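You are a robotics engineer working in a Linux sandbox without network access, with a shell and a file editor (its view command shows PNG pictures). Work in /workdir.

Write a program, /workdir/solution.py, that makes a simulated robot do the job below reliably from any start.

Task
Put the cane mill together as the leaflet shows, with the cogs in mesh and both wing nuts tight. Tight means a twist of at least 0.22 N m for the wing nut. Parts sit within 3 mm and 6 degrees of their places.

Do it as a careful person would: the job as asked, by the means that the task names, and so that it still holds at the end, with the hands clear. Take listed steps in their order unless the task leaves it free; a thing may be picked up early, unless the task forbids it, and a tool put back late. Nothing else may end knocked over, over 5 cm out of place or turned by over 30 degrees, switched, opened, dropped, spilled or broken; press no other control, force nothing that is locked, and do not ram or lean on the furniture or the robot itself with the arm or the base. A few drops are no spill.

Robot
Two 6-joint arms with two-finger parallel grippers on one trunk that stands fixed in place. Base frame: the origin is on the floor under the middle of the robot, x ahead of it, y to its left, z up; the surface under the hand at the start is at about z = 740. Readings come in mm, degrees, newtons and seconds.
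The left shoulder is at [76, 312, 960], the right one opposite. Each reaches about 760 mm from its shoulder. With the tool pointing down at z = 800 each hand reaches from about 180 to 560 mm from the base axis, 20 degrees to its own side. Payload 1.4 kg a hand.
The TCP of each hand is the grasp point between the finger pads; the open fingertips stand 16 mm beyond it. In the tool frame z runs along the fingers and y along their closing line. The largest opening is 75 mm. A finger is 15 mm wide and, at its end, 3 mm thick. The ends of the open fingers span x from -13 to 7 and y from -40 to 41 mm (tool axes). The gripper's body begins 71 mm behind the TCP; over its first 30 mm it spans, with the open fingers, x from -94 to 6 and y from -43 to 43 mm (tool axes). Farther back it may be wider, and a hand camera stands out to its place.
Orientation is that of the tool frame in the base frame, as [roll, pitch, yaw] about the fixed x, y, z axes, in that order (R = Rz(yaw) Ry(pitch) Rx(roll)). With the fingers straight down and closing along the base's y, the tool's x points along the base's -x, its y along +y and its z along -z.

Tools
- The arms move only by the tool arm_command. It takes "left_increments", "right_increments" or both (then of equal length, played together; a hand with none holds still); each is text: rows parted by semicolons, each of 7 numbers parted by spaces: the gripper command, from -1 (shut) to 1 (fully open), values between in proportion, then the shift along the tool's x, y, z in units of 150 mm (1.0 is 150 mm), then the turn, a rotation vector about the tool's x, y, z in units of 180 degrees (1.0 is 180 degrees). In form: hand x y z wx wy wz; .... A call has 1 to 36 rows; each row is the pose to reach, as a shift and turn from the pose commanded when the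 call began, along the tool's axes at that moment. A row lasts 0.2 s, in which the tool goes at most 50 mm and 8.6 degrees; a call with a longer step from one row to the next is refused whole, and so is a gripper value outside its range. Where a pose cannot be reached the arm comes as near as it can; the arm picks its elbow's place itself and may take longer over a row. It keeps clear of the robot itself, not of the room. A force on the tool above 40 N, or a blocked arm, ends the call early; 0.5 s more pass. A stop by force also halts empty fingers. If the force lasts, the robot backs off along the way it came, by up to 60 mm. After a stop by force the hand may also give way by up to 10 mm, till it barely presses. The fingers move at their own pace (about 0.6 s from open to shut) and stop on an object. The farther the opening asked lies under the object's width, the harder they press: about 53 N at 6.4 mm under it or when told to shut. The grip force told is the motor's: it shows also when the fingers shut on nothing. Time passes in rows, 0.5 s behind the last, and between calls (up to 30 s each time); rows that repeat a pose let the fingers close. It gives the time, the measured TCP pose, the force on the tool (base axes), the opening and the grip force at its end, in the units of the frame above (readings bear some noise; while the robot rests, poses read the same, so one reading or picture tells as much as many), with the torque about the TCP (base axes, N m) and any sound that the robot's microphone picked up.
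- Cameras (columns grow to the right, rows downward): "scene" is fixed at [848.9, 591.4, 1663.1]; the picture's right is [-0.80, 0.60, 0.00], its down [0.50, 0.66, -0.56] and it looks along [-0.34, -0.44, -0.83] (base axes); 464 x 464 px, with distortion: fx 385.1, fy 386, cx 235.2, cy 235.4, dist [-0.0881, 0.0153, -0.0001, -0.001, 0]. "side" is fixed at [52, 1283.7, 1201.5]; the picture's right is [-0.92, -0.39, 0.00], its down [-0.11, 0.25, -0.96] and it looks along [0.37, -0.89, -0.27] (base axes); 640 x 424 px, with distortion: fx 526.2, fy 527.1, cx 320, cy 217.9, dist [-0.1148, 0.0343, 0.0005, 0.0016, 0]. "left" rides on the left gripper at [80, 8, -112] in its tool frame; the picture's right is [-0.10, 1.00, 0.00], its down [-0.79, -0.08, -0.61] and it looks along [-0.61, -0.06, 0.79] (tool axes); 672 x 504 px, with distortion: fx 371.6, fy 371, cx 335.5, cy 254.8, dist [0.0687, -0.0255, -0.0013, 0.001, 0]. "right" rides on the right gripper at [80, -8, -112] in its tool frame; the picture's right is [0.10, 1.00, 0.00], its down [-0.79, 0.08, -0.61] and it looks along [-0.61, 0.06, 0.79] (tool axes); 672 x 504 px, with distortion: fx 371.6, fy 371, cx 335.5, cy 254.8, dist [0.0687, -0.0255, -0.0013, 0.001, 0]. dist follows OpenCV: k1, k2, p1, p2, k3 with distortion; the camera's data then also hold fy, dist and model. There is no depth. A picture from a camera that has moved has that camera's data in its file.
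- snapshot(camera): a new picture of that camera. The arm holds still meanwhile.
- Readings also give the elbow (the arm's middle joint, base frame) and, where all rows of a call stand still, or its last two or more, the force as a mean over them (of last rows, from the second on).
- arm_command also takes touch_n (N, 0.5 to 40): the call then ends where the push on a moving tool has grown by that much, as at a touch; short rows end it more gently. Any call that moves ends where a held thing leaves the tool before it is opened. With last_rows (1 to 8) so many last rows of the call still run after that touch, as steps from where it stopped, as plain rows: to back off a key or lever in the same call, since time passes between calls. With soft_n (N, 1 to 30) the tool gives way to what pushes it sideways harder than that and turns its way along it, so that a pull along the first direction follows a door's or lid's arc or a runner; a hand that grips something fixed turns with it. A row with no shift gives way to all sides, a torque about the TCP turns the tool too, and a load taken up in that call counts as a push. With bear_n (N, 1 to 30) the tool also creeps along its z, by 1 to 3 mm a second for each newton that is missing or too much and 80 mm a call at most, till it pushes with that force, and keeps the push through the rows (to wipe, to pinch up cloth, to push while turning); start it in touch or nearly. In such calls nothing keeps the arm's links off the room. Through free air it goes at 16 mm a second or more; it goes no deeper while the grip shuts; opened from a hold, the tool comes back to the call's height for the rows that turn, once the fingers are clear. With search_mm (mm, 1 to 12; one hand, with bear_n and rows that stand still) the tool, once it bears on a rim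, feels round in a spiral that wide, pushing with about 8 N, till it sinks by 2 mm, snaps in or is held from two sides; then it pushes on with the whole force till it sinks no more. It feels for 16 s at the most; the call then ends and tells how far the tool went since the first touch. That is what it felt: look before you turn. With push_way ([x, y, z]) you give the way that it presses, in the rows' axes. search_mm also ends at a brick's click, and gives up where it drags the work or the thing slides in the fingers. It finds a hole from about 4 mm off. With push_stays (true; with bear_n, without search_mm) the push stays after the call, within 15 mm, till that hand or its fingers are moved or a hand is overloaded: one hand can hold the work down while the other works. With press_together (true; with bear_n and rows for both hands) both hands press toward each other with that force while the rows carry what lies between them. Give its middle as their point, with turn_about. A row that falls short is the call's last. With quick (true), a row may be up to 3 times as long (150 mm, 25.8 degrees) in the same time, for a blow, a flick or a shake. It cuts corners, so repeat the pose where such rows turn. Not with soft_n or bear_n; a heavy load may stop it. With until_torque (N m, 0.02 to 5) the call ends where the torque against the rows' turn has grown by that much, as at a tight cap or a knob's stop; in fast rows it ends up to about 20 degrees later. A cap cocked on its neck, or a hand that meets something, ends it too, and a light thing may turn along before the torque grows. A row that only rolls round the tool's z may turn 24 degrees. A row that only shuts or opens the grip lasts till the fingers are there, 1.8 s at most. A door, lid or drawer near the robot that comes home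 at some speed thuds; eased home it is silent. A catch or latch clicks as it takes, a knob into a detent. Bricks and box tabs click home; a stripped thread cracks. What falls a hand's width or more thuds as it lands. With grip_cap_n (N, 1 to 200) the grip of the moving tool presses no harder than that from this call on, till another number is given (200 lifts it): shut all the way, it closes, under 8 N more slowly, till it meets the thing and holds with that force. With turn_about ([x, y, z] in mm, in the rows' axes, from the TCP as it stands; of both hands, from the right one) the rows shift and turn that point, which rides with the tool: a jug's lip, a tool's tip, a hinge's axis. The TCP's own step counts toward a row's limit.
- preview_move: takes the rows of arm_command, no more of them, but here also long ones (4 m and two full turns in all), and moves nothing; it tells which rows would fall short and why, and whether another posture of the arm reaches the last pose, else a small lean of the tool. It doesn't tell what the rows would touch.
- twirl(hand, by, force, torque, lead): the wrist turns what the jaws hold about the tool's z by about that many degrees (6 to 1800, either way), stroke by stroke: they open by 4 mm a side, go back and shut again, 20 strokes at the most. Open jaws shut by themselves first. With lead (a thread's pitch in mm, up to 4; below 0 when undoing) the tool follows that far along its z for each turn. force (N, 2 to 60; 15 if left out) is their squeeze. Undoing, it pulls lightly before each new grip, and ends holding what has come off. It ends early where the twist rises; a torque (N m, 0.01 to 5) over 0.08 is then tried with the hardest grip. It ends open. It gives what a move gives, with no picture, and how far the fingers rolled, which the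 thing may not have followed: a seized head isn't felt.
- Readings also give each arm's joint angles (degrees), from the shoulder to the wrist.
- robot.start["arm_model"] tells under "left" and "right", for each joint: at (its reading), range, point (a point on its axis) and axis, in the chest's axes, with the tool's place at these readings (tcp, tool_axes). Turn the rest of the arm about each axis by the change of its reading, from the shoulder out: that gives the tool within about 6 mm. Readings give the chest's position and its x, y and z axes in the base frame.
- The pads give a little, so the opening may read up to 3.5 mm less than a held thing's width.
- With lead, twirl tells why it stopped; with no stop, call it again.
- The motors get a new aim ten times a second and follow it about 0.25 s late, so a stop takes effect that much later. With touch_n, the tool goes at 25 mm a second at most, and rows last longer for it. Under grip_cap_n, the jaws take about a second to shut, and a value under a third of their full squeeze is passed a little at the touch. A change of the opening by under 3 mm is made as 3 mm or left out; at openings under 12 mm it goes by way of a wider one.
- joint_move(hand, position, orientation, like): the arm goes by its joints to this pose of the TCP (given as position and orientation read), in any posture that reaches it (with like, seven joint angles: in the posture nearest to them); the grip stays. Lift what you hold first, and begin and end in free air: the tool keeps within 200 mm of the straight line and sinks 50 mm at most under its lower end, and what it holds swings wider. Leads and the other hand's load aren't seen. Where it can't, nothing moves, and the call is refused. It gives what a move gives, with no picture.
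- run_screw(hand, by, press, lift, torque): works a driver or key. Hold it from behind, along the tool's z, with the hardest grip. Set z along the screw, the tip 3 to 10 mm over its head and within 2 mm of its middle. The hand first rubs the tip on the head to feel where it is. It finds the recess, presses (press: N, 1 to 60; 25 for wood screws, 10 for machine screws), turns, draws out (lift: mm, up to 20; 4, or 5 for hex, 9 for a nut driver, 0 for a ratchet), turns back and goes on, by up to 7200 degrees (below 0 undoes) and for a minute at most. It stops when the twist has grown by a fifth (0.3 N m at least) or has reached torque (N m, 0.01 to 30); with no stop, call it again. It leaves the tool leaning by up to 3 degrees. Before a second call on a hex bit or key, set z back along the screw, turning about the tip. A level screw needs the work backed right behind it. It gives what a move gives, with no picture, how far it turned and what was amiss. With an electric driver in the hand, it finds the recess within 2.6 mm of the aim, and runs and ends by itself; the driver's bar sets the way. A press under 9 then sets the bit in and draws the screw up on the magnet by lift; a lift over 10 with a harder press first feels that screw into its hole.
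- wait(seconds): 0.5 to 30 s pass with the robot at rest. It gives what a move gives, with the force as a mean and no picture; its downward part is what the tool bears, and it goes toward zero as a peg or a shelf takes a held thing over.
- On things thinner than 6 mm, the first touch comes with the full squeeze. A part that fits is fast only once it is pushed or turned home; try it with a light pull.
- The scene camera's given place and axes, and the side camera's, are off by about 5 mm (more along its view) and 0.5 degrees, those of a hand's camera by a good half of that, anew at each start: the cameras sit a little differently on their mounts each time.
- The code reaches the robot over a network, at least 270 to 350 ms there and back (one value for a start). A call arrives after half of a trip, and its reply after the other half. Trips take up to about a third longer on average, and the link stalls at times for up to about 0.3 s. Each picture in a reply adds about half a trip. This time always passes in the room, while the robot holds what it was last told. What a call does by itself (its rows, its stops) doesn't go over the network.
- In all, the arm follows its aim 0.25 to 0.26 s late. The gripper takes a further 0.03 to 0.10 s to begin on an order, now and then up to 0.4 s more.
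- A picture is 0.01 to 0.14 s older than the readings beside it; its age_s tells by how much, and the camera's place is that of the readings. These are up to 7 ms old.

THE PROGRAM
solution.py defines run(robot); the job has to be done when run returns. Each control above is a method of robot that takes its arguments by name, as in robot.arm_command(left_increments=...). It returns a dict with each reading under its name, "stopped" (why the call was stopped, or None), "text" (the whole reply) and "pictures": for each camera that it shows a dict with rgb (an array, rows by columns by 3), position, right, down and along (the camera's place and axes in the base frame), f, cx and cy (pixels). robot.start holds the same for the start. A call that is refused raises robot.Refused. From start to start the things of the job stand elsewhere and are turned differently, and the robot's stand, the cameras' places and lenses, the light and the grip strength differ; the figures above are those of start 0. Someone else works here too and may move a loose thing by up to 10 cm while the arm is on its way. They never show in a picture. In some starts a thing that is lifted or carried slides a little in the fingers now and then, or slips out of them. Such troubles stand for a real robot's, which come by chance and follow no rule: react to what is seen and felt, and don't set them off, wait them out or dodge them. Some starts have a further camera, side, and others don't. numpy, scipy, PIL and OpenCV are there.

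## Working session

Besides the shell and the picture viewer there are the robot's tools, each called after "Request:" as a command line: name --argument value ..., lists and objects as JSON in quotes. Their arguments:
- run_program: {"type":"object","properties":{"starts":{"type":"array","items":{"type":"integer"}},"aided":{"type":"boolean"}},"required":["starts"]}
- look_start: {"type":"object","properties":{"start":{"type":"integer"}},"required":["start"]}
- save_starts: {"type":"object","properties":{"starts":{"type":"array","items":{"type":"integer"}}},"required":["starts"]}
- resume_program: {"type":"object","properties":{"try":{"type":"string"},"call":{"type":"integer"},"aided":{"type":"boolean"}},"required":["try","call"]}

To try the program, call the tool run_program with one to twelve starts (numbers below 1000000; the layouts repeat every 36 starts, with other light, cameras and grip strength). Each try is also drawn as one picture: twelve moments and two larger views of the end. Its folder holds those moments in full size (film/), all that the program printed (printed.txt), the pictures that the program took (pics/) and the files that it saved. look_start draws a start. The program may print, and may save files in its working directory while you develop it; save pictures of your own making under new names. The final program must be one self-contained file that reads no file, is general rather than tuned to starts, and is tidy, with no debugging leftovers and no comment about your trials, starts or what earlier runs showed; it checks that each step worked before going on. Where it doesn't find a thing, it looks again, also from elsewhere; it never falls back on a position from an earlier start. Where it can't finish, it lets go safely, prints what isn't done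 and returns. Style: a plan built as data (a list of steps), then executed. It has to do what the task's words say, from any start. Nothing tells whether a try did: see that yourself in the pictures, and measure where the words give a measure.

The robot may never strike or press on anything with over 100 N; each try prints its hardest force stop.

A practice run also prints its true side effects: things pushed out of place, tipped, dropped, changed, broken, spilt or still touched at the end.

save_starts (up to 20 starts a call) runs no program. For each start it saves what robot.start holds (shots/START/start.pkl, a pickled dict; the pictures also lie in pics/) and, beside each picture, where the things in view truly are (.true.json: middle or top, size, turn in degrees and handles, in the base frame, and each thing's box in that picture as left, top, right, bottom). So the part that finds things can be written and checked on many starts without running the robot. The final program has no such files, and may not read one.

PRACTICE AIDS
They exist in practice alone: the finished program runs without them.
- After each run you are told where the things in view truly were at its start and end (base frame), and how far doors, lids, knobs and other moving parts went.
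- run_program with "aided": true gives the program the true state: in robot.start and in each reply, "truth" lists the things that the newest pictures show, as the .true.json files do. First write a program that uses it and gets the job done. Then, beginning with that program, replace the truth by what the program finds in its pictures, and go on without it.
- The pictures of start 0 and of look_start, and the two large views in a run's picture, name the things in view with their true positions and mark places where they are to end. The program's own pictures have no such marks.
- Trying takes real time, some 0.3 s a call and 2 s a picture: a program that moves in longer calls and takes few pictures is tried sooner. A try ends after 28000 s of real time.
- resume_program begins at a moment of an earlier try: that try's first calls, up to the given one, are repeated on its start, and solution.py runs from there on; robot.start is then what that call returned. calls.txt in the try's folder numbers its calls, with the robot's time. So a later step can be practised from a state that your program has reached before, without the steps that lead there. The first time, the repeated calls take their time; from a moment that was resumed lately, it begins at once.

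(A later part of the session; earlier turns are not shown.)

```bash
cd /workdir; ls; wc -l src/*; cat solution.py; ls dev runs
```

```text
dev
pics
runs
shots
solution.py
src
src_024
src_028
start0
   103 src/a_head.py
   163 src/b_solids.py
   122 src/c_models.py
   186 src/d_vision.py
    96 src/e_fit.py
   338 src/f_arm.py
   104 src/g_find.py
   228 src/h_cell.py
   196 src/i_survey.py
   161 src/j_grasp.py
   139 src/k_put.py
   135 src/l_relay.py
   105 src/m_nut.py
    83 src/y_plan.py
  2159 total
exec(open('/workdir/dev/lib.py').read());exec(open('/workdir/dev/harness.py').read());exec(open('/workdir/dev/x2.py').read())
def run(robot):
    full(robot,strip_test if start_no()==59 else None)
dev:
S5.pkl
__pycache__
an1.py
an2.py
an3.py
an4.py
an5.py
an6.py
bed.pkl
beds0.pkl
col.pkl
ed.py
fake.py
fitarm.py
fitbed.py
fitfinger.py
fitfinger0.py
fitnut.py
fitparts.py
fitparts2.py
fitparts3.py
frame5.py
harness.py
kin0.py
lg.py
lib.py
m0.png
m1.png
m2.png
mont.py
sba.py
src_v1
t1.py
t10.py
t2.py
t3.py
t4.py
t5.py
t6.py
t7.py
t8.py
t9.py
views5.pkl
views5t.pkl
vw.py
x1.py
x2.py
xp.py

runs:
002_start1
004_start0
005_start0
006_start0
006_start2
006_start3
007_start0
007_start2
008_start0
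009_start1
009_start10
009_start11
009_start12
009_start14
009_start2
009_start22
009_start25
009_start3
009_start35
009_start4
009_start7
010_start13
010_start24
010_start30
010_start33
010_start4
010_start7
011_start24
011_start33
011_start4
012_start24
012_start4
013_start24
013_start4
014_start4
015_start4
016_start13
016_start30
016_start33
016_start4
016_start7
017_start4
018_start13
018_start24
018_start30
018_start33
018_start4
018_start7
019_start33
019_start4
019_start7
020_start13
020_start2
020_start30
020_start33
020_start4
020_start9
021_start13
021_start30
021_start33
021_start4
021_start9
022_start33
023_start33
024_start36
024_start40
024_start45
024_start49
024_start56
024_start59
024_start66
024_start69
025_start59
026_start59
027_start59
028_start15
028_start2
028_start21
028_start28
028_start49
028_start59
028_start66
028_start8
```

```bash
cd /workdir; cat src/a_head.py src/b_solids.py src/c_models.py
```

```text
"""Assembles the cane mill with two arms, guided by the hand cameras.

Every part has a small solid model. Fitting the models' edges to pictures gives the places of
the parts and, against the fixed bed, the errors of the arms. Lengths are mm, angles degrees.
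"""
import collections
import contextlib
import functools
import itertools
from typing import Callable, NamedTuple

import cv2
import numpy as np
from scipy.linalg import block_diag
from scipy.optimize import least_squares
from scipy.sparse.csgraph import dijkstra
from scipy.spatial import ConvexHull
from scipy.spatial.transform import Rotation

cv2.setNumThreads(1)

# ---------------------------------------------------------------------------------- geometry

UP = np.array([0.0, 0.0, 1.0])


def vec(*values):
    return np.array(values, float)


def norm(v):
    return float(np.linalg.norm(v))


def wrap(angle, period=360.0):
    return (angle + period / 2) % period - period / 2


def rot_x(angle):
    c, s = np.cos(np.radians(angle)), np.sin(np.radians(angle))
    return np.array([[1.0, 0, 0], [0, c, -s], [0, s, c]])


def rot_y(angle):
    c, s = np.cos(np.radians(angle)), np.sin(np.radians(angle))
    return np.array([[c, 0, s], [0, 1.0, 0], [-s, 0, c]])


def rot_z(angle):
    c, s = np.cos(np.radians(angle)), np.sin(np.radians(angle))
    return np.array([[c, -s, 0], [s, c, 0], [0, 0, 1.0]])


def turn(rotation_vector):
    return cv2.Rodrigues(np.radians(np.asarray(rotation_vector, float)))[0]


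def turn_of(matrix):
    return Rotation.from_matrix(matrix).as_rotvec(degrees=True)


class Pose:
    """A place p and axes R; pose @ other chains two poses, pose(points) carries points."""

    def __init__(self, p=(0, 0, 0), R=np.eye(3)):
        self.p, self.R = np.array(p, float), np.array(R, float)

    def __matmul__(self, other):
        return Pose(self.p + self.R @ other.p, self.R @ other.R)

    def __call__(self, points):
        return np.asarray(points, float) @ self.R.T + self.p

    def inv(self):
        return Pose(-self.R.T @ self.p, self.R.T)

    def shifted(self, shift):
        return Pose(self.p + shift, self.R)

    def nudged(self, step):
        """Shifted by step[:3] and turned about its own place by step[3:], in the outer axes."""
        return Pose(self.p + step[:3], turn(step[3:]) @ self.R)

    def minus(self, other):
        """The step that nudges other into this pose."""
        return np.r_[self.p - other.p, turn_of(self.R @ other.R.T)]

    def turned_about(self, point, matrix):
        return Pose(point + matrix @ (self.p - point), matrix @ self.R)

    @property
    def yaw(self):
        return float(np.degrees(np.arctan2(self.R[1, 0], self.R[0, 0])))

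    @property
    def tilt(self):
        return float(np.degrees(np.arccos(np.clip(self.R[2, 2], -1, 1))))


def upright(x, y, z, yaw=0.0):
    return Pose((x, y, z), rot_z(yaw))


# ------------------------------------------------------------------------------ solid models

def spread(count):
    return (np.arange(count) + 0.5) / count


class Block:
    """A convex solid with flat faces. Edges that lie lower than floor are not looked for."""

    def __init__(self, corners, weight=1.0, floor=-np.inf, step=3.0):
        self.corners = np.array(corners, float)
        planes = ConvexHull(self.corners).equations
        self.planes = planes[np.unique(np.round(planes, 4) + 0.0, axis=0, return_index=True)[1]]
        on = np.abs(self.corners @ self.planes[:, :3].T + self.planes[:, 3]) < 1e-3
        points, tangents, faces = [np.zeros((0, 3))], [np.zeros((0, 3))], [np.zeros((0, 2), int)]
        for i, j in itertools.combinations(range(len(self.corners)), 2):
            shared = np.flatnonzero(on[i] & on[j])
            a, b = self.corners[i], self.corners[j]
            if weight and len(shared) >= 2 and max(a[2], b[2]) > floor:
                count = max(1, int(norm(b - a) / step + 0.37))
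                points.append(a + np.outer(spread(count), b - a))
                tangents.append(np.tile((b - a) / norm(b - a), (count, 1)))
                faces.append(np.tile(shared[:2], (count, 1)))
        self.points, self.tangents = np.vstack(points), np.vstack(tangents)
        self.faces, self.weight = np.vstack(faces), weight

    def edges(self, eye):
        facing = self.planes[:, :3] @ eye + self.planes[:, 3] > 0
        fronts = facing[self.faces].sum(1)
        return self.points, self.tangents, self.weight * np.choose(fronts, [0.0, 1.0, 0.6])


class Rim:
    """A level circle that shows as an edge and hides nothing, such as the mouth of a hole."""
    planes = corners = None

    def __init__(self, radius, z, at=(0, 0), weight=1.0, step=2.0, faces_up=True):
        angles = 2 * np.pi * spread(int(np.clip(2 * np.pi * radius / step + 0.37, 10, 60)))
        self.outward = np.c_[np.cos(angles), np.sin(angles), 0 * angles]
        self.points = self.outward * radius + (*at, z)
        self.tangents = np.cross(UP, self.outward)
        self.weight, self.sense = weight, 1 if faces_up else -1

    def edges(self, eye):
        seen = self.sense * (eye[2] - self.points[0, 2]) > 0
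        return self.points, self.tangents, np.full(len(self.points), self.weight * seen)


class Wire:
    """A bent line that shows as an edge from everywhere and hides nothing."""
    planes = corners = None

    def __init__(self, bends, weight=1.0, step=2.0):
        points, tangents = [], []
        for a, b in zip(np.array(bends[:-1], float), np.array(bends[1:], float)):
            count = max(2, int(norm(b - a) / step + 0.37))
            points.append(a + np.outer(spread(count), b - a))
            tangents.append(np.tile((b - a) / norm(b - a), (count, 1)))
        self.points, self.tangents, self.weight = np.vstack(points), np.vstack(tangents), weight

    def edges(self, eye):
        return self.points, self.tangents, np.full(len(self.points), self.weight)


class Round:
    """An upright cylinder or cone; weights are those of its lower rim, outline and upper rim."""

    def __init__(self, radius, low, high, at=(0, 0), top_radius=None, weights=(0, 1, 1), step=2.5):
        self.radii = vec(radius, top_radius or radius)
        self.low, self.high, self.at, self.weights = low, high, vec(*at, 0), weights
        self.rims = [Rim(r, z, at, step=step) for r, z in zip(self.radii, (low, high))]
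        self.slope = (self.radii[0] - self.radii[1]) / (high - low)
        self.levels = spread(max(1, int((high - low) / step + 0.37)))
        angles = 2 * np.pi * spread(12)
        ring = np.c_[np.cos(angles), np.sin(angles), 0 * angles]
        self.corners = np.vstack([self.at + ring * r + z * UP for r, z in zip(self.radii, (low, high))])
        normals = (ring + self.slope * UP) / np.hypot(1, self.slope)
        offsets = -np.einsum("ij,ij->i", normals, self.at + ring * radius * 0.966 + low * UP)
        self.planes = np.vstack([np.c_[normals, offsets], [0, 0, 1, -high], [0, 0, -1, low]])

    def edges(self, eye):
        found = []
        for rim, weight, sense in zip(self.rims, self.weights[::2], (-1, 1)):
            sight = eye - rim.points
            wall = np.einsum("ij,ij->i", rim.outward + self.slope * UP, sight) > 0
            fronts = wall.astype(int) + (sense * sight[:, 2] > 0)
            found.append((rim.points, rim.tangents, weight * np.choose(fronts, [0.0, 1.0, 0.6])))
        sight = eye - self.at - self.low * UP
        cosine = (self.radii[0] - self.slope * sight[2]) / max(norm(sight[:2]), 1e-6)
        for sense in (-1, 1):
            angle = np.arctan2(sight[1], sight[0]) + sense * np.arccos(np.clip(cosine, -1, 1))
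            out = vec(np.cos(angle), np.sin(angle), 0)
            a = self.at + out * self.radii[0] + self.low * UP
            b = self.at + out * self.radii[1] + self.high * UP
            count = len(self.levels)
            found.append((a + np.outer(self.levels, b - a), np.tile((b - a) / norm(b - a), (count, 1)),
                          np.full(count, self.weights[1] * (abs(cosine) < 1))))
        return [np.concatenate(column) for column in zip(*found)]


def box(xs, ys, zs, **options):
    return Block(list(itertools.product(xs, ys, zs)), **options)


class Model:
    """The shapes that make up one thing, in its own frame."""

    def __init__(self, *shapes):
        self.shapes = shapes
        self.solids = [shape for shape in shapes if shape.planes is not None]
        self.corners = np.vstack([solid.corners for solid in self.solids])
        most = max(len(solid.planes) for solid in self.solids)
        self.planes = np.array([np.resize(solid.planes, (most, 4)) for solid in self.solids])
        self.middle = (self.corners.min(0) + self.corners.max(0)) / 2
        self.radius = np.linalg.norm(self.corners - self.middle, axis=1).max()

    def edges(self, eye):
        """Points, tangents and weights of the edges that face an eye."""
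        return [np.concatenate(column) for column in zip(*(s.edges(eye) for s in self.shapes))]

    def hides(self, eye, points, grown=-0.25):
        """Which points lie in or behind this thing, seen from the eye."""
        rays = points - eye
        share = np.clip(rays @ (self.middle - eye) / np.einsum("ij,ij->i", rays, rays), 0, 1)
        hidden = np.linalg.norm(eye + rays * share[:, None] - self.middle, axis=1) < self.radius + 3
        if hidden.any():
            outside = (self.planes[..., :3] @ eye + self.planes[..., 3] - grown)[..., None]
            rate = self.planes[..., :3] @ rays[hidden].T
            cross = -outside / np.where(np.abs(rate) < 1e-9, 1e-9, rate)
            enter = np.where(rate <= -1e-9, cross, 0).max(1)
            leave = np.where(rate > -1e-9, cross, 1).min(1)
            hidden[hidden] = (np.maximum(enter, 0) < np.minimum(leave, 1)).any(0)
        return hidden

    def gaps(self, points):
        """How far each point lies outside this thing (a little less near its corners)."""
        return (self.planes[..., :3] @ points.T + self.planes[..., 3:]).max(1).min(0)

    def body(self):
        """The biggest of the solids."""
        return Model(max(self.solids, key=lambda solid: np.ptp(solid.corners, axis=0).prod()))

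    def paint(self):
        """Some points inside the body, whose colour in a picture stands for the thing's."""
        points = self.body.skin(self.body.radius / 6)
        return self.body.middle + 0.7 * (points[::len(points) // 80 + 1] - self.body.middle)

    @functools.lru_cache(None)
    def skin(self, step):
        """Points that cover the surface at about this spacing."""
        low, high = self.corners.min(0), self.corners.max(0)
        axes = [np.linspace(a, b, int((b - a) / step) + 2) for a, b in zip(low, high)]
        grid = np.stack(np.meshgrid(*axes), -1).reshape(-1, 3)
        heights = self.planes[..., :3] @ grid.T + self.planes[..., 3:]
        solid = heights.max(1).argmin(0)
        heights = heights[solid, :, np.arange(len(grid))]
        gaps, normals = heights.max(1), self.planes[solid, heights.argmax(1), :3]
        points = (grid - normals * gaps[:, None])[np.abs(gaps) < 0.55 * step]
        return np.vstack([points[self.gaps(points) < 0.3], self.corners])


# ---------------------------------------------------------------------------------- the mill
# Each part's frame stands under its axis. The bed's lies on its top, in the middle hole, with
# x along the row of holes to the right and y away from the spout.

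TABLE, NEAR_EDGE = 740.0, 280.0
BED_HEIGHT = 34.0
HOLES, RODS, PEGS, RECESS = (-52, 0, 52), (-112, 112), ((3, -44), (49, -44)), (-46, -54)


def roller(*top):
    tooth = [(r, side * half, z) for r, half in ((21, 2.8), (28.8, 1.6)) for side in (-1, 1) for z in (72, 81)]
    tooth += [(r, 0, z) for r in (21, 28.8) for z in (69, 84)]
    teeth = [Block(tooth @ rot_z(30 * k).T, weight=0.15) for k in range(12)]
    return Model(Round(6, 1, 16, weights=(0.5, 1, 0)), Round(22, 16, 86, weights=(1, 1, 1)), *teeth, *top)


def wing_nut():
    outline = [(6, 1.5), (6, 10), (11.3, 19.2), (18, 20.8), (21.8, 16), (20.3, 8), (15, 3)]
    wings = [Block([(side * x, y, z) for x, z in outline for y in (-2.2, 2.2)], weight=0.6, floor=11, step=1.5)
             for side in (-1, 1)]
    return Model(Round(8.2, 0, 11, weights=(0.2, 0.3, 1), step=1.5), Rim(4.45, 11, weight=2, step=1.5), *wings)


MODELS = {
    "bed": Model(box((-145, 145), (-82, 46), (-BED_HEIGHT, 0), floor=-1, step=5),
                 Rim(22.6, 0, RECESS, step=3), *[Rim(10.6, 0, (x, 0)) for x in HOLES],
                 *[Round(4, 0, 113.5, (x, 0), weights=(0, 0.5, 1), step=4) for x in RODS],
                 *[Round(2.5, 0, 10, at, weights=(0, 0, 0)) for at in PEGS],
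                 box((-51, -41), (-104, -82), (-20, -6), weight=0)),
    "leaflet": Model(Block([(x, y, z) for x in (-218, 218) for y, z in ((-85, 0), (85, 0), (0, 285))], step=8)),
    "rack": Model(box((-118, 118), (-26, 26), (0, 22), floor=1, step=5)),
    "bush": Model(Round(10, 0, 12, weights=(0.5, 1, 0), step=2), Round(14, 12, 19, weights=(1, 1, 1), step=2),
                  Rim(7, 19, weight=0.4)),
    "side roller": roller(Round(6, 86, 113, weights=(0, 1, 0.5))),
    "drive roller": roller(Round(6, 86, 130, weights=(0, 1, 0)),
                           box((-4.3, 4.3), (-4.3, 4.3), (130, 146), floor=131, step=2)),
    "post": Model(box((-15, 15), (-15, 15), (0, 82)), Rim(4.8, 82)),
    "beam": Model(box((-130, 130), (-22, 22), (0, 18), step=4),
                  *[Rim(10.6, 18, (x, 0)) for x in HOLES], *[Rim(4.7, 18, (x, 0)) for x in RODS]),
    "guide": Model(box((-33, 33), (-7, 7), (0, 62))),
    "strainer": Model(Round(22, 0, 24, weights=(0.4, 1, 1)), Rim(19.2, 24)),
    "crank": Model(box((-13, 13), (-13, 13), (0, 23), step=2), box((13, 128), (-8, 8), (0, 12)),
                   Round(4, 12, 43, (118, 0))),
    "grip": Model(Round(10.9, 0, 39.5, top_radius=13.1, weights=(0.7, 1, 0), step=2),
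                  Round(13.1, 39.5, 46, top_radius=7.9, weights=(0.3, 1, 1), step=2)),
    "wing nut": wing_nut(),
}

# The turn after which a thing is the same again; round things are left out.
PERIODS = {"bed": 360, "leaflet": 180, "rack": 180, "side roller": 30, "drive roller": 90, "post": 90,
           "beam": 180, "guide": 180, "crank": 360, "wing nut": 180}

WEIGHTS = {"side roller": 2.4, "drive roller": 2.6, "beam": 4.7, "post": 0.5, "guide": 0.7, "crank": 0.6}      # newtons


def stance(kind, about_y, about_x=0):
    """The pose in which a thing that is tipped over by these angles rests on the level z = 0."""
    R = rot_y(about_y) @ rot_x(about_x)
    return Pose((0, 0, -(MODELS[kind].corners @ R[2]).min()), R)


# The ways in which each part can rest: upright, on its side, and then any others.
STANCES = {kind: [stance(kind, *angles) for angles in ((0,), *others)] for kind, others in {
    "bush": ((90,), (72,), (180,)), "strainer": ((90,), (180,)), "grip": ((87,),), "post": ((90,),), "beam": (),
    "side roller": ((83,),), "drive roller": ((83,),), "guide": ((0, 90), (90,)), "crank": ((0, 90), (0, -90)),
    "wing nut": ((0, 105), (180,))}.items()}

# Ranges of redness, blueness and brightness, as logarithms against the bare table.
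GREEN = (-0.9, -0.25), (-0.5, 0.15), (-3, 1)
WOOD = (0.1, 0.37), (-0.46, -0.16), (-1.5, 0.6)
IRON_RED = (0.33, 0.7), (-0.5, 0.08), (-3, 0)
COLOURS = {
    "bed": GREEN, "beam": GREEN, "rack": WOOD, "post": WOOD, "side roller": IRON_RED, "drive roller": IRON_RED,
    "leaflet": ((-0.25, -0.02), (0.02, 0.3), (0.15, 2)),
    "bush": ((-0.05, 0.55), (-1.05, -0.46), (-2, 0.8)),
    "guide": ((0.08, 0.45), (-1.5, -0.8), (-1.3, 0.6)),
    "crank": ((0.6, 1.5), (-0.3, 0.25), (-2.2, 0.3)),
    "grip": ((0.1, 0.48), (-0.33, 0.08), (-3, -0.7)),
    "strainer": ((-0.22, 0.04), (-0.06, 0.25), (-2, -0.35)),
    "wing nut": ((-0.25, 0.12), (-0.2, 0.25), (-4, 2)),
}

# ---------------------------------------------------------------------------------- the hands
# A finger's sections are (z, least x, greatest x, thickness) in the tool's frame.

FINGER = ((15.5, -6, 6, 2.6), (6.7, -13, 6.6, 4.2), (-11.5, -29, 6.7, 7.4), (-31, -46, 7, 15),
          (-52, -78, 7, 24), (-71, -94, 7, 24))
FINGER_LINES = (((7.2, 2.7, 13.6), (7.3, 7.3, -12.7), (7.5, 9.6, -19.7), (7.6, 14.6, -31.7), (7.6, 23.4, -52.7)),
                ((-5.3, 0.25, 13.1), (-12.1, 0.1, 5.4), (-23.9, 0.55, -8.1), (-38.9, 1.55, -25.1)),
                ((6.4, 0.3, 14.1), (6.4, 1.7, 14.1)))
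PALM = box((-94, 7), (-43, 43), (-101, -71), weight=0)
WRIST = Model(box((-85, 0), (-40, 40), (-210, -101), weight=0), box((0, 106), (-30, 30), (-140, -97), weight=0))
FOREARM = Model(box((-60, 60), (-48, 48), (0, 300), weight=0))


@functools.lru_cache(None)
def hand_model(opening):
    return Model(PALM, *[Block([(x, side * (opening / 2 + y), z) for z, *xs, thickness in sections
                                for x in xs for y in (0, thickness)], weight=0)
                         for side in (-1, 1) for sections in (FINGER[:3], FINGER[2:])])


def finger_outline(opening):
    return Model(PALM, *[Wire([(x, side * (opening / 2 + y), z) for x, y, z in line], step=1.5)
                         for side in (-1, 1) for line in FINGER_LINES])


def beads(a, b, radius):
    """Balls (x, y, z, radius) that fill a rod from a to b."""
    count = int(norm(np.subtract(b, a)) / (0.7 * radius)) + 2
    return np.c_[np.linspace(a, b, count), np.full(count, radius)]


@functools.lru_cache(None)
def hand_balls(opening, side):
    fingers = Model(*hand_model(opening).solids[1:])
    fine, coarse = fingers.skin(4.5), hand_model(opening).skin(7.5)
    points = np.vstack([fine[fine[:, 2] > -20], coarse[coarse[:, 2] <= -20]])
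    return np.vstack([np.c_[points, np.zeros(len(points))], beads((-44, 0, -125), (-44, 0, -170), 35),
                      beads((-10, 0, -125), (70, 8 * side, -122), 12), [(85, 8 * side, -118, 21)]])
```

```bash
cd /workdir; cat src/d_vision.py src/e_fit.py
```

```text
# ---------------------------------------------------------------------------------- pictures

def sample(image, uv):
    """The image's values at the places uv (any shape that ends in 2)."""
    flat = np.asarray(uv, np.float32).reshape(-1, 2)
    width = 1024
    grid = np.resize(flat, (len(flat) // width + 1, width, 2))
    values = cv2.remap(image, grid, None, cv2.INTER_LINEAR, borderMode=cv2.BORDER_REPLICATE)
    return values.reshape(-1, *image.shape[2:])[:len(flat)].reshape(uv.shape[:-1] + image.shape[2:])


class View:
    """A picture, its lens and the pose of its camera (x right, y down, z along)."""

    def __init__(self, picture):
        self.rgb = np.asarray(picture["rgb"])
        self.focal = vec(picture["f"], picture.get("fy", picture["f"]))
        self.centre = vec(picture["cx"], picture["cy"])
        self.dist = np.array(picture.get("dist", np.zeros(5)), float)
        u, _, v = np.linalg.svd(np.array([picture["right"], picture["down"], picture["along"]], float).T)
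        self.pose = Pose(picture["position"], u @ v)
        self.size = vec(*self.rgb.shape[1::-1])
        self.screens, self.table_tint = [], None

    @property
    @functools.lru_cache(3)
    def light(self):
        return cv2.GaussianBlur(self.rgb.astype(np.float32) ** 2 / 255, (0, 0), 0.6)

    def project(self, points):
        """Pixels and depths of points."""
        local = (points - self.pose.p) @ self.pose.R
        depth = local[..., 2]
        x, y = np.moveaxis(np.clip(local[..., :2] / np.maximum(depth, 1)[..., None], -1.3, 1.3), -1, 0)
        k1, k2, p1, p2, k3 = self.dist
        r2 = x * x + y * y
        gain = 1 + r2 * (k1 + r2 * (k2 + r2 * k3))
        uv = np.stack([x * gain + 2 * p1 * x * y + p2 * (r2 + 2 * x * x),
                       y * gain + p1 * (r2 + 2 * y * y) + 2 * p2 * x * y], -1)
        return uv * self.focal + self.centre, depth

    def rays(self, uv):
        """Unit directions through pixels."""
        lens = np.array([[self.focal[0], 0, self.centre[0]], [0, self.focal[1], self.centre[1]], [0, 0, 1]])
        flat = cv2.undistortPoints(np.asarray(uv, float).reshape(-1, 1, 2), lens, self.dist)[:, 0]
        rays = np.c_[flat, np.ones(len(flat))] @ self.pose.R.T
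        return rays / np.linalg.norm(rays, axis=1, keepdims=True)

    def on_level(self, uv, z):
        rays = self.rays(uv)
        return self.pose.p + rays * ((z - self.pose.p[2]) / np.minimum(rays[:, 2], -1e-3))[:, None]

    def frames(self, points, margin=4):
        uv, depth = self.project(points)
        return (depth > 20) & (uv > margin).all(-1) & (uv < self.size - 1 - margin).all(-1)

    def shows(self, points, things=()):
        """Which points are in the picture and hidden neither by the things nor by a hand."""
        seen = self.frames(points)
        covers = [(thing.model, thing.pose, -0.25) for thing in things]
        for model, pose, grown in covers + [(m, self.pose @ p, g) for m, p, g in self.screens]:
            if seen.any():
                back = pose.inv()
                seen[seen] = ~model.hides(back(self.pose.p), back(points[seen]), grown)
        return seen

    def across(self, points, tangents):
        """Pixels of edge points, the edges' normals in the picture and the foreshortening."""
        uv, depth = self.project(points)
        along = self.project(points + 0.1 * tangents)[0] - uv
        length = np.maximum(np.linalg.norm(along, axis=-1, keepdims=True), 1e-9)
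        return uv, along[..., ::-1] / length * (1, -1), length[..., 0] * depth * 10 / self.focal[0]

    def edge_profiles(self, uv, normals, reach):
        """The strength of an edge at each half pixel within reach of the places uv."""
        offsets = np.arange(-reach - 1, reach + 1.01, 0.5)
        sideways = normals[:, ::-1] * (1, -1)
        grid = (uv[:, None, None] + offsets[:, None, None] * normals[:, None, None]
                + vec(-2, -1, 0, 1, 2)[:, None] * sideways[:, None, None])
        lines = sample(self.light, grid).mean(2)
        slope = (lines[:, 4:] - lines[:, :-4]) * 0.25 + (lines[:, 3:-1] - lines[:, 1:-3]) * 0.5
        colour = slope - slope.mean(2, keepdims=True)
        tone = np.sqrt(255 * lines.mean((1, 2)) + 64)[:, None]
        gain = 765 / (tone * np.sqrt(tone + 6))
        return offsets[2:-2], gain * np.sqrt((slope ** 2).mean(2) + 4 * (colour ** 2).mean(2))

    @functools.lru_cache(6)
    def edge_layers(self):
        """For six directions of the normal, how surely (up to 255) each pixel lies on an edge."""
        tone = np.sqrt(255 * cv2.blur(self.light.mean(2), (5, 5)) + 64)
        slopes = np.array([cv2.Sobel(self.light, -1, *order, ksize=3, scale=1 / 8) for order in ((1, 0), (0, 1))])
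        slopes = 2 * slopes - slopes.mean(3, keepdims=True)
        slopes *= (765 / (tone * np.sqrt(tone + 6)))[..., None]
        xx, xy, yy = ((slopes[i] * slopes[j]).mean(2) for i, j in ((0, 0), (0, 1), (1, 1)))
        layers = []
        for c, s in [rot_z(30 * k)[:2, 0].tolist() for k in range(6)]:
            across = c * c * xx + 2 * c * s * xy + s * s * yy
            layers.append(np.uint8(255 * (across / (xx + yy + 1e-3)) ** 2 * saturate(np.sqrt(np.abs(across)))))
        return layers

    @functools.lru_cache(8)
    def edge_maps(self, blur):
        """The same for an edge within blur pixels."""
        square = np.ones((2 * (blur // 2) + 1,) * 2, np.uint8)
        return np.array([cv2.GaussianBlur(cv2.dilate(layer, square), (0, 0), 0.5 * blur) for layer in self.edge_layers()])

    @functools.lru_cache(3)
    def tints(self):
        """Each pixel's redness, blueness and brightness, as logarithms against the bare table."""
        red, green, blue = cv2.split(0.5 * cv2.log(self.light + 0.25))
        tints = np.dstack([red - green, blue - green, green])
        if self.table_tint is None:
            spots = np.array(list(itertools.product(range(280, 840, 12), range(-560, 560, 12), [TABLE])), float)
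            table = sample(tints, self.project(spots[self.shows(spots)])[0])
            table = table[(np.abs(table[:, :2] - (0.08, -0.12)) < (0.16, 0.25)).all(1)]
            self.table_tint = np.median(table, axis=0) if len(table) > 20 else np.float32([0.08, -0.12, 2])
        return tints - self.table_tint

    @functools.lru_cache(6)
    def likeness(self, kind):
        """From 0 to 1, how much each pixel has the colour of this kind of thing."""
        inside = [np.minimum(tint - low, high - tint) / soft
                  for tint, (low, high), soft in zip(cv2.split(self.tints()), COLOURS[kind], (0.08, 0.08, 0.25))]
        return np.clip(0.5 + np.min(inside, 0), 0, 1) * (self.bores() if kind == "wing nut" else 1)

    def bores(self):
        """From 0 to 1, how surely each pixel is near a dark spot with bright pixels all round it."""
        tone, line = self.tints()[..., 2], np.ones((1, 23), np.uint8)
        slant = np.eye(17, dtype=np.uint8)
        closed = [cv2.morphologyEx(tone, cv2.MORPH_CLOSE, np.ascontiguousarray(element))
                  for element in (line, line.T, slant, slant[::-1])]
        depth = cv2.GaussianBlur(np.min(closed, 0) - tone, (0, 0), 1.0)
        return cv2.dilate(np.clip((depth - 0.35) / 0.4, 0, 1), cv2.getStructuringElement(cv2.MORPH_ELLIPSE, (15, 15)))


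class Thing:
    """A part or fixture: its kind, its model and where it is believed to be."""

    def __init__(self, kind, pose, model=None):
        self.kind, self.pose, self.model = kind, pose, model or MODELS[kind]
        self.seat = None        # once it is built in, the pose that it should have


def visible_edges(view, thing, scene):
    """The thing's edge points that the view shows, with tangents and weights, in its own frame."""
    points, tangents, weights = thing.model.edges(thing.pose.inv()(view.pose.p))
    keep = weights > 0
    others = [other for other in scene if other is not thing]
    keep[keep] = view.shows(thing.pose(points[keep]), [thing] + others)
    return points[keep], tangents[keep], weights[keep]


def visible_faces(view, thing, scene):
    """Points of the thing's body that the view shows, in its own frame."""
    points = thing.model.paint
    return points[view.shows(thing.pose(points), [other for other in scene if other is not thing])]


def saturate(strength):
    return strength ** 2 / (strength ** 2 + 4.0 ** 2)


def match_edges(view, points, tangents, reach):
    """For model edge points, the likeliest picture edge: normals, offsets and confidences."""
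    uv, normals, length = view.across(points, tangents)
    offsets, strength = view.edge_profiles(uv, normals, np.ceil(reach * 2 + 1))
    before, here, after = strength[:, :-2], strength[:, 1:-1], strength[:, 2:]
    peak = (here >= before) & (here > after)
    places = offsets[1:-1] + 0.25 * np.clip((before - after) / np.minimum(before - 2 * here + after, -1e-6), -1, 1)
    merit = peak * saturate(here) * here ** 0.25 * np.exp(-0.5 * (places / reach) ** 2)
    best = np.arange(len(uv)), merit.argmax(1)
    return uv, normals, places[best], peak[best] * saturate(here[best]) * np.minimum(1, 1.5 * length)


def edge_slopes(view, points, normals):
    """How many pixels each edge point moves across its edge per mm along the base's axes."""
    uv = view.project(points)[0]
    return np.stack([np.einsum("ij,ij->i", view.project(points + 0.05 * axis)[0] - uv, normals)
                     for axis in np.eye(3)], 1) / 0.05


def step_slopes(slopes, points, pivot):
    """The same for a step (shift, turn) of a pose at the pivot."""
    return np.c_[slopes, np.cross(points - pivot, slopes) * np.pi / 180]


# ----------------------------------------------------------------------------------- fitting

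def loose(*sigmas, axes=np.eye(3)):
    """The spread of a pose: how far it may shift along, and turn about, each of the axes."""
    return (np.kron(np.eye(2), axes) * sigmas)[:, np.flatnonzero(sigmas)]


def fit(views, things, scene, spreads, reaches, rider=None):
    """Moves the views and things that have a spread until the things' edges meet the pictures'.

    The rider is a thing in the hand of the first view: it moves along with that.
    Returns how much the pictures told about each of them, as an information matrix of its step.
    """
    starts = {owner: owner.pose for owner in spreads}
    columns = {owner: slice(6 * k, 6 * k + 6) for k, owner in enumerate(spreads)}
    basis = block_diag(*spreads.values())
    if rider:
        shifts, turns = np.split(basis[columns[views[0]]], 2)
        swings = np.cross(np.radians(turns), rider.pose.p - views[0].pose.p, axis=0)
        basis[columns[rider]] += np.vstack([shifts + swings, turns])
    amounts, edges = np.zeros(basis.shape[1]), {}
    for count, reach in enumerate(reaches):
        told, pull = np.zeros((len(basis), len(basis))), np.zeros(len(basis))
        for view, thing in itertools.product(views, things):
            if count % 3 == 0:
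                edges[view, thing] = visible_edges(view, thing, scene)
            points, tangents, weights = edges[view, thing]
            if len(points) < 4:
                continue
            points = thing.pose(points)
            _, normals, offsets, trust = match_edges(view, points, tangents @ thing.pose.R.T, reach)
            slopes, rates = edge_slopes(view, points, normals), np.zeros((len(points), len(basis)))
            for owner, sense in ((thing, 1), (view, -1)):
                if owner in spreads:
                    rates[:, columns[owner]] = sense * step_slopes(slopes, points, owner.pose.p)
            weights = weights * trust / (1 + (offsets / (0.6 * reach)) ** 2) ** 2 / 0.8 ** 2
            told += rates.T @ (rates * weights[:, None])
            pull += rates.T @ (weights * offsets)
        amounts += np.linalg.solve(basis.T @ told @ basis + np.eye(len(amounts)), basis.T @ pull - amounts)
        for owner in spreads:
            owner.pose = starts[owner].nudged((basis @ amounts)[columns[owner]])
    return {owner: told[part, part] for owner, part in columns.items()}


def edge_support(views, thing, scene):
    """The share of the thing's visible edges that the pictures confirm, and how many there are."""
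    met = total = 0.0
    for view in views:
        points, tangents, weights = visible_edges(view, thing, scene)
        if len(points):
            _, _, offsets, trust = match_edges(view, thing.pose(points), tangents @ thing.pose.R.T, 1.0)
            met += weights @ (trust * np.exp(-0.5 * (offsets / 0.8) ** 2))
            total += weights.sum()
    return met / (total + 3), total


def stepped_pixels(view, thing, points, steps):
    """Where points of the thing come to lie in the picture after each of the small steps."""
    points = thing.pose(points)
    pixels = view.project(points)[0]
    return [np.clip(pixels[:, k] + 0.5 + steps @ step_slopes(
        edge_slopes(view, points, np.eye(2)[[k] * len(points)]), points, thing.pose.p).T,
        0, view.size[k] - 1).astype(int) for k in (1, 0)]


def step_scores(views, thing, scene, steps, blur):
    """For each step of the thing, how well the pictures show its edges and its colour."""
    edges, colours, edge_count, colour_count = np.zeros(len(steps)), np.zeros(len(steps)), 3.0, 3.0
    for view in views:
        points, tangents, weights = visible_edges(view, thing, scene)
        if len(points) < 4:
            continue
        some = slice(None, None, len(points) // 120 + 1)
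        points, tangents, weights = points[some], tangents[some], weights[some] * some.step
        normals = view.across(thing.pose(points), tangents @ thing.pose.R.T)[1]
        layers = np.round(np.arctan2(normals[:, 1], normals[:, 0]) * 6 / np.pi).astype(int) % 6
        edges += view.edge_maps(blur)[(layers, *stepped_pixels(view, thing, points, steps))] @ weights
        edge_count += weights.sum()
        points = visible_faces(view, thing, scene)
        if len(points):
            colours += view.likeness(thing.kind)[tuple(stepped_pixels(view, thing, points, steps))].sum(1)
            colour_count += len(points)
    return edges / 255 / edge_count + 0.5 * colours / colour_count


def search(views, thing, scene, scope, blurs):
    """Tries many poses within the scope, more narrowly each round; returns the best score."""
    dice = np.random.default_rng(0)
    count = 60 * scope.shape[1] ** 2
    for blur in blurs:
        steps = np.vstack([np.zeros(6), dice.uniform(-1, 1, (count, scope.shape[1])) @ scope.T])
        scores = step_scores(views, thing, scene, steps * (blur / blurs[0]) ** 1.3, blur)
        thing.pose = thing.pose.nudged(steps[scores.argmax()] * (blur / blurs[0]) ** 1.3)
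    return scores.max()
```

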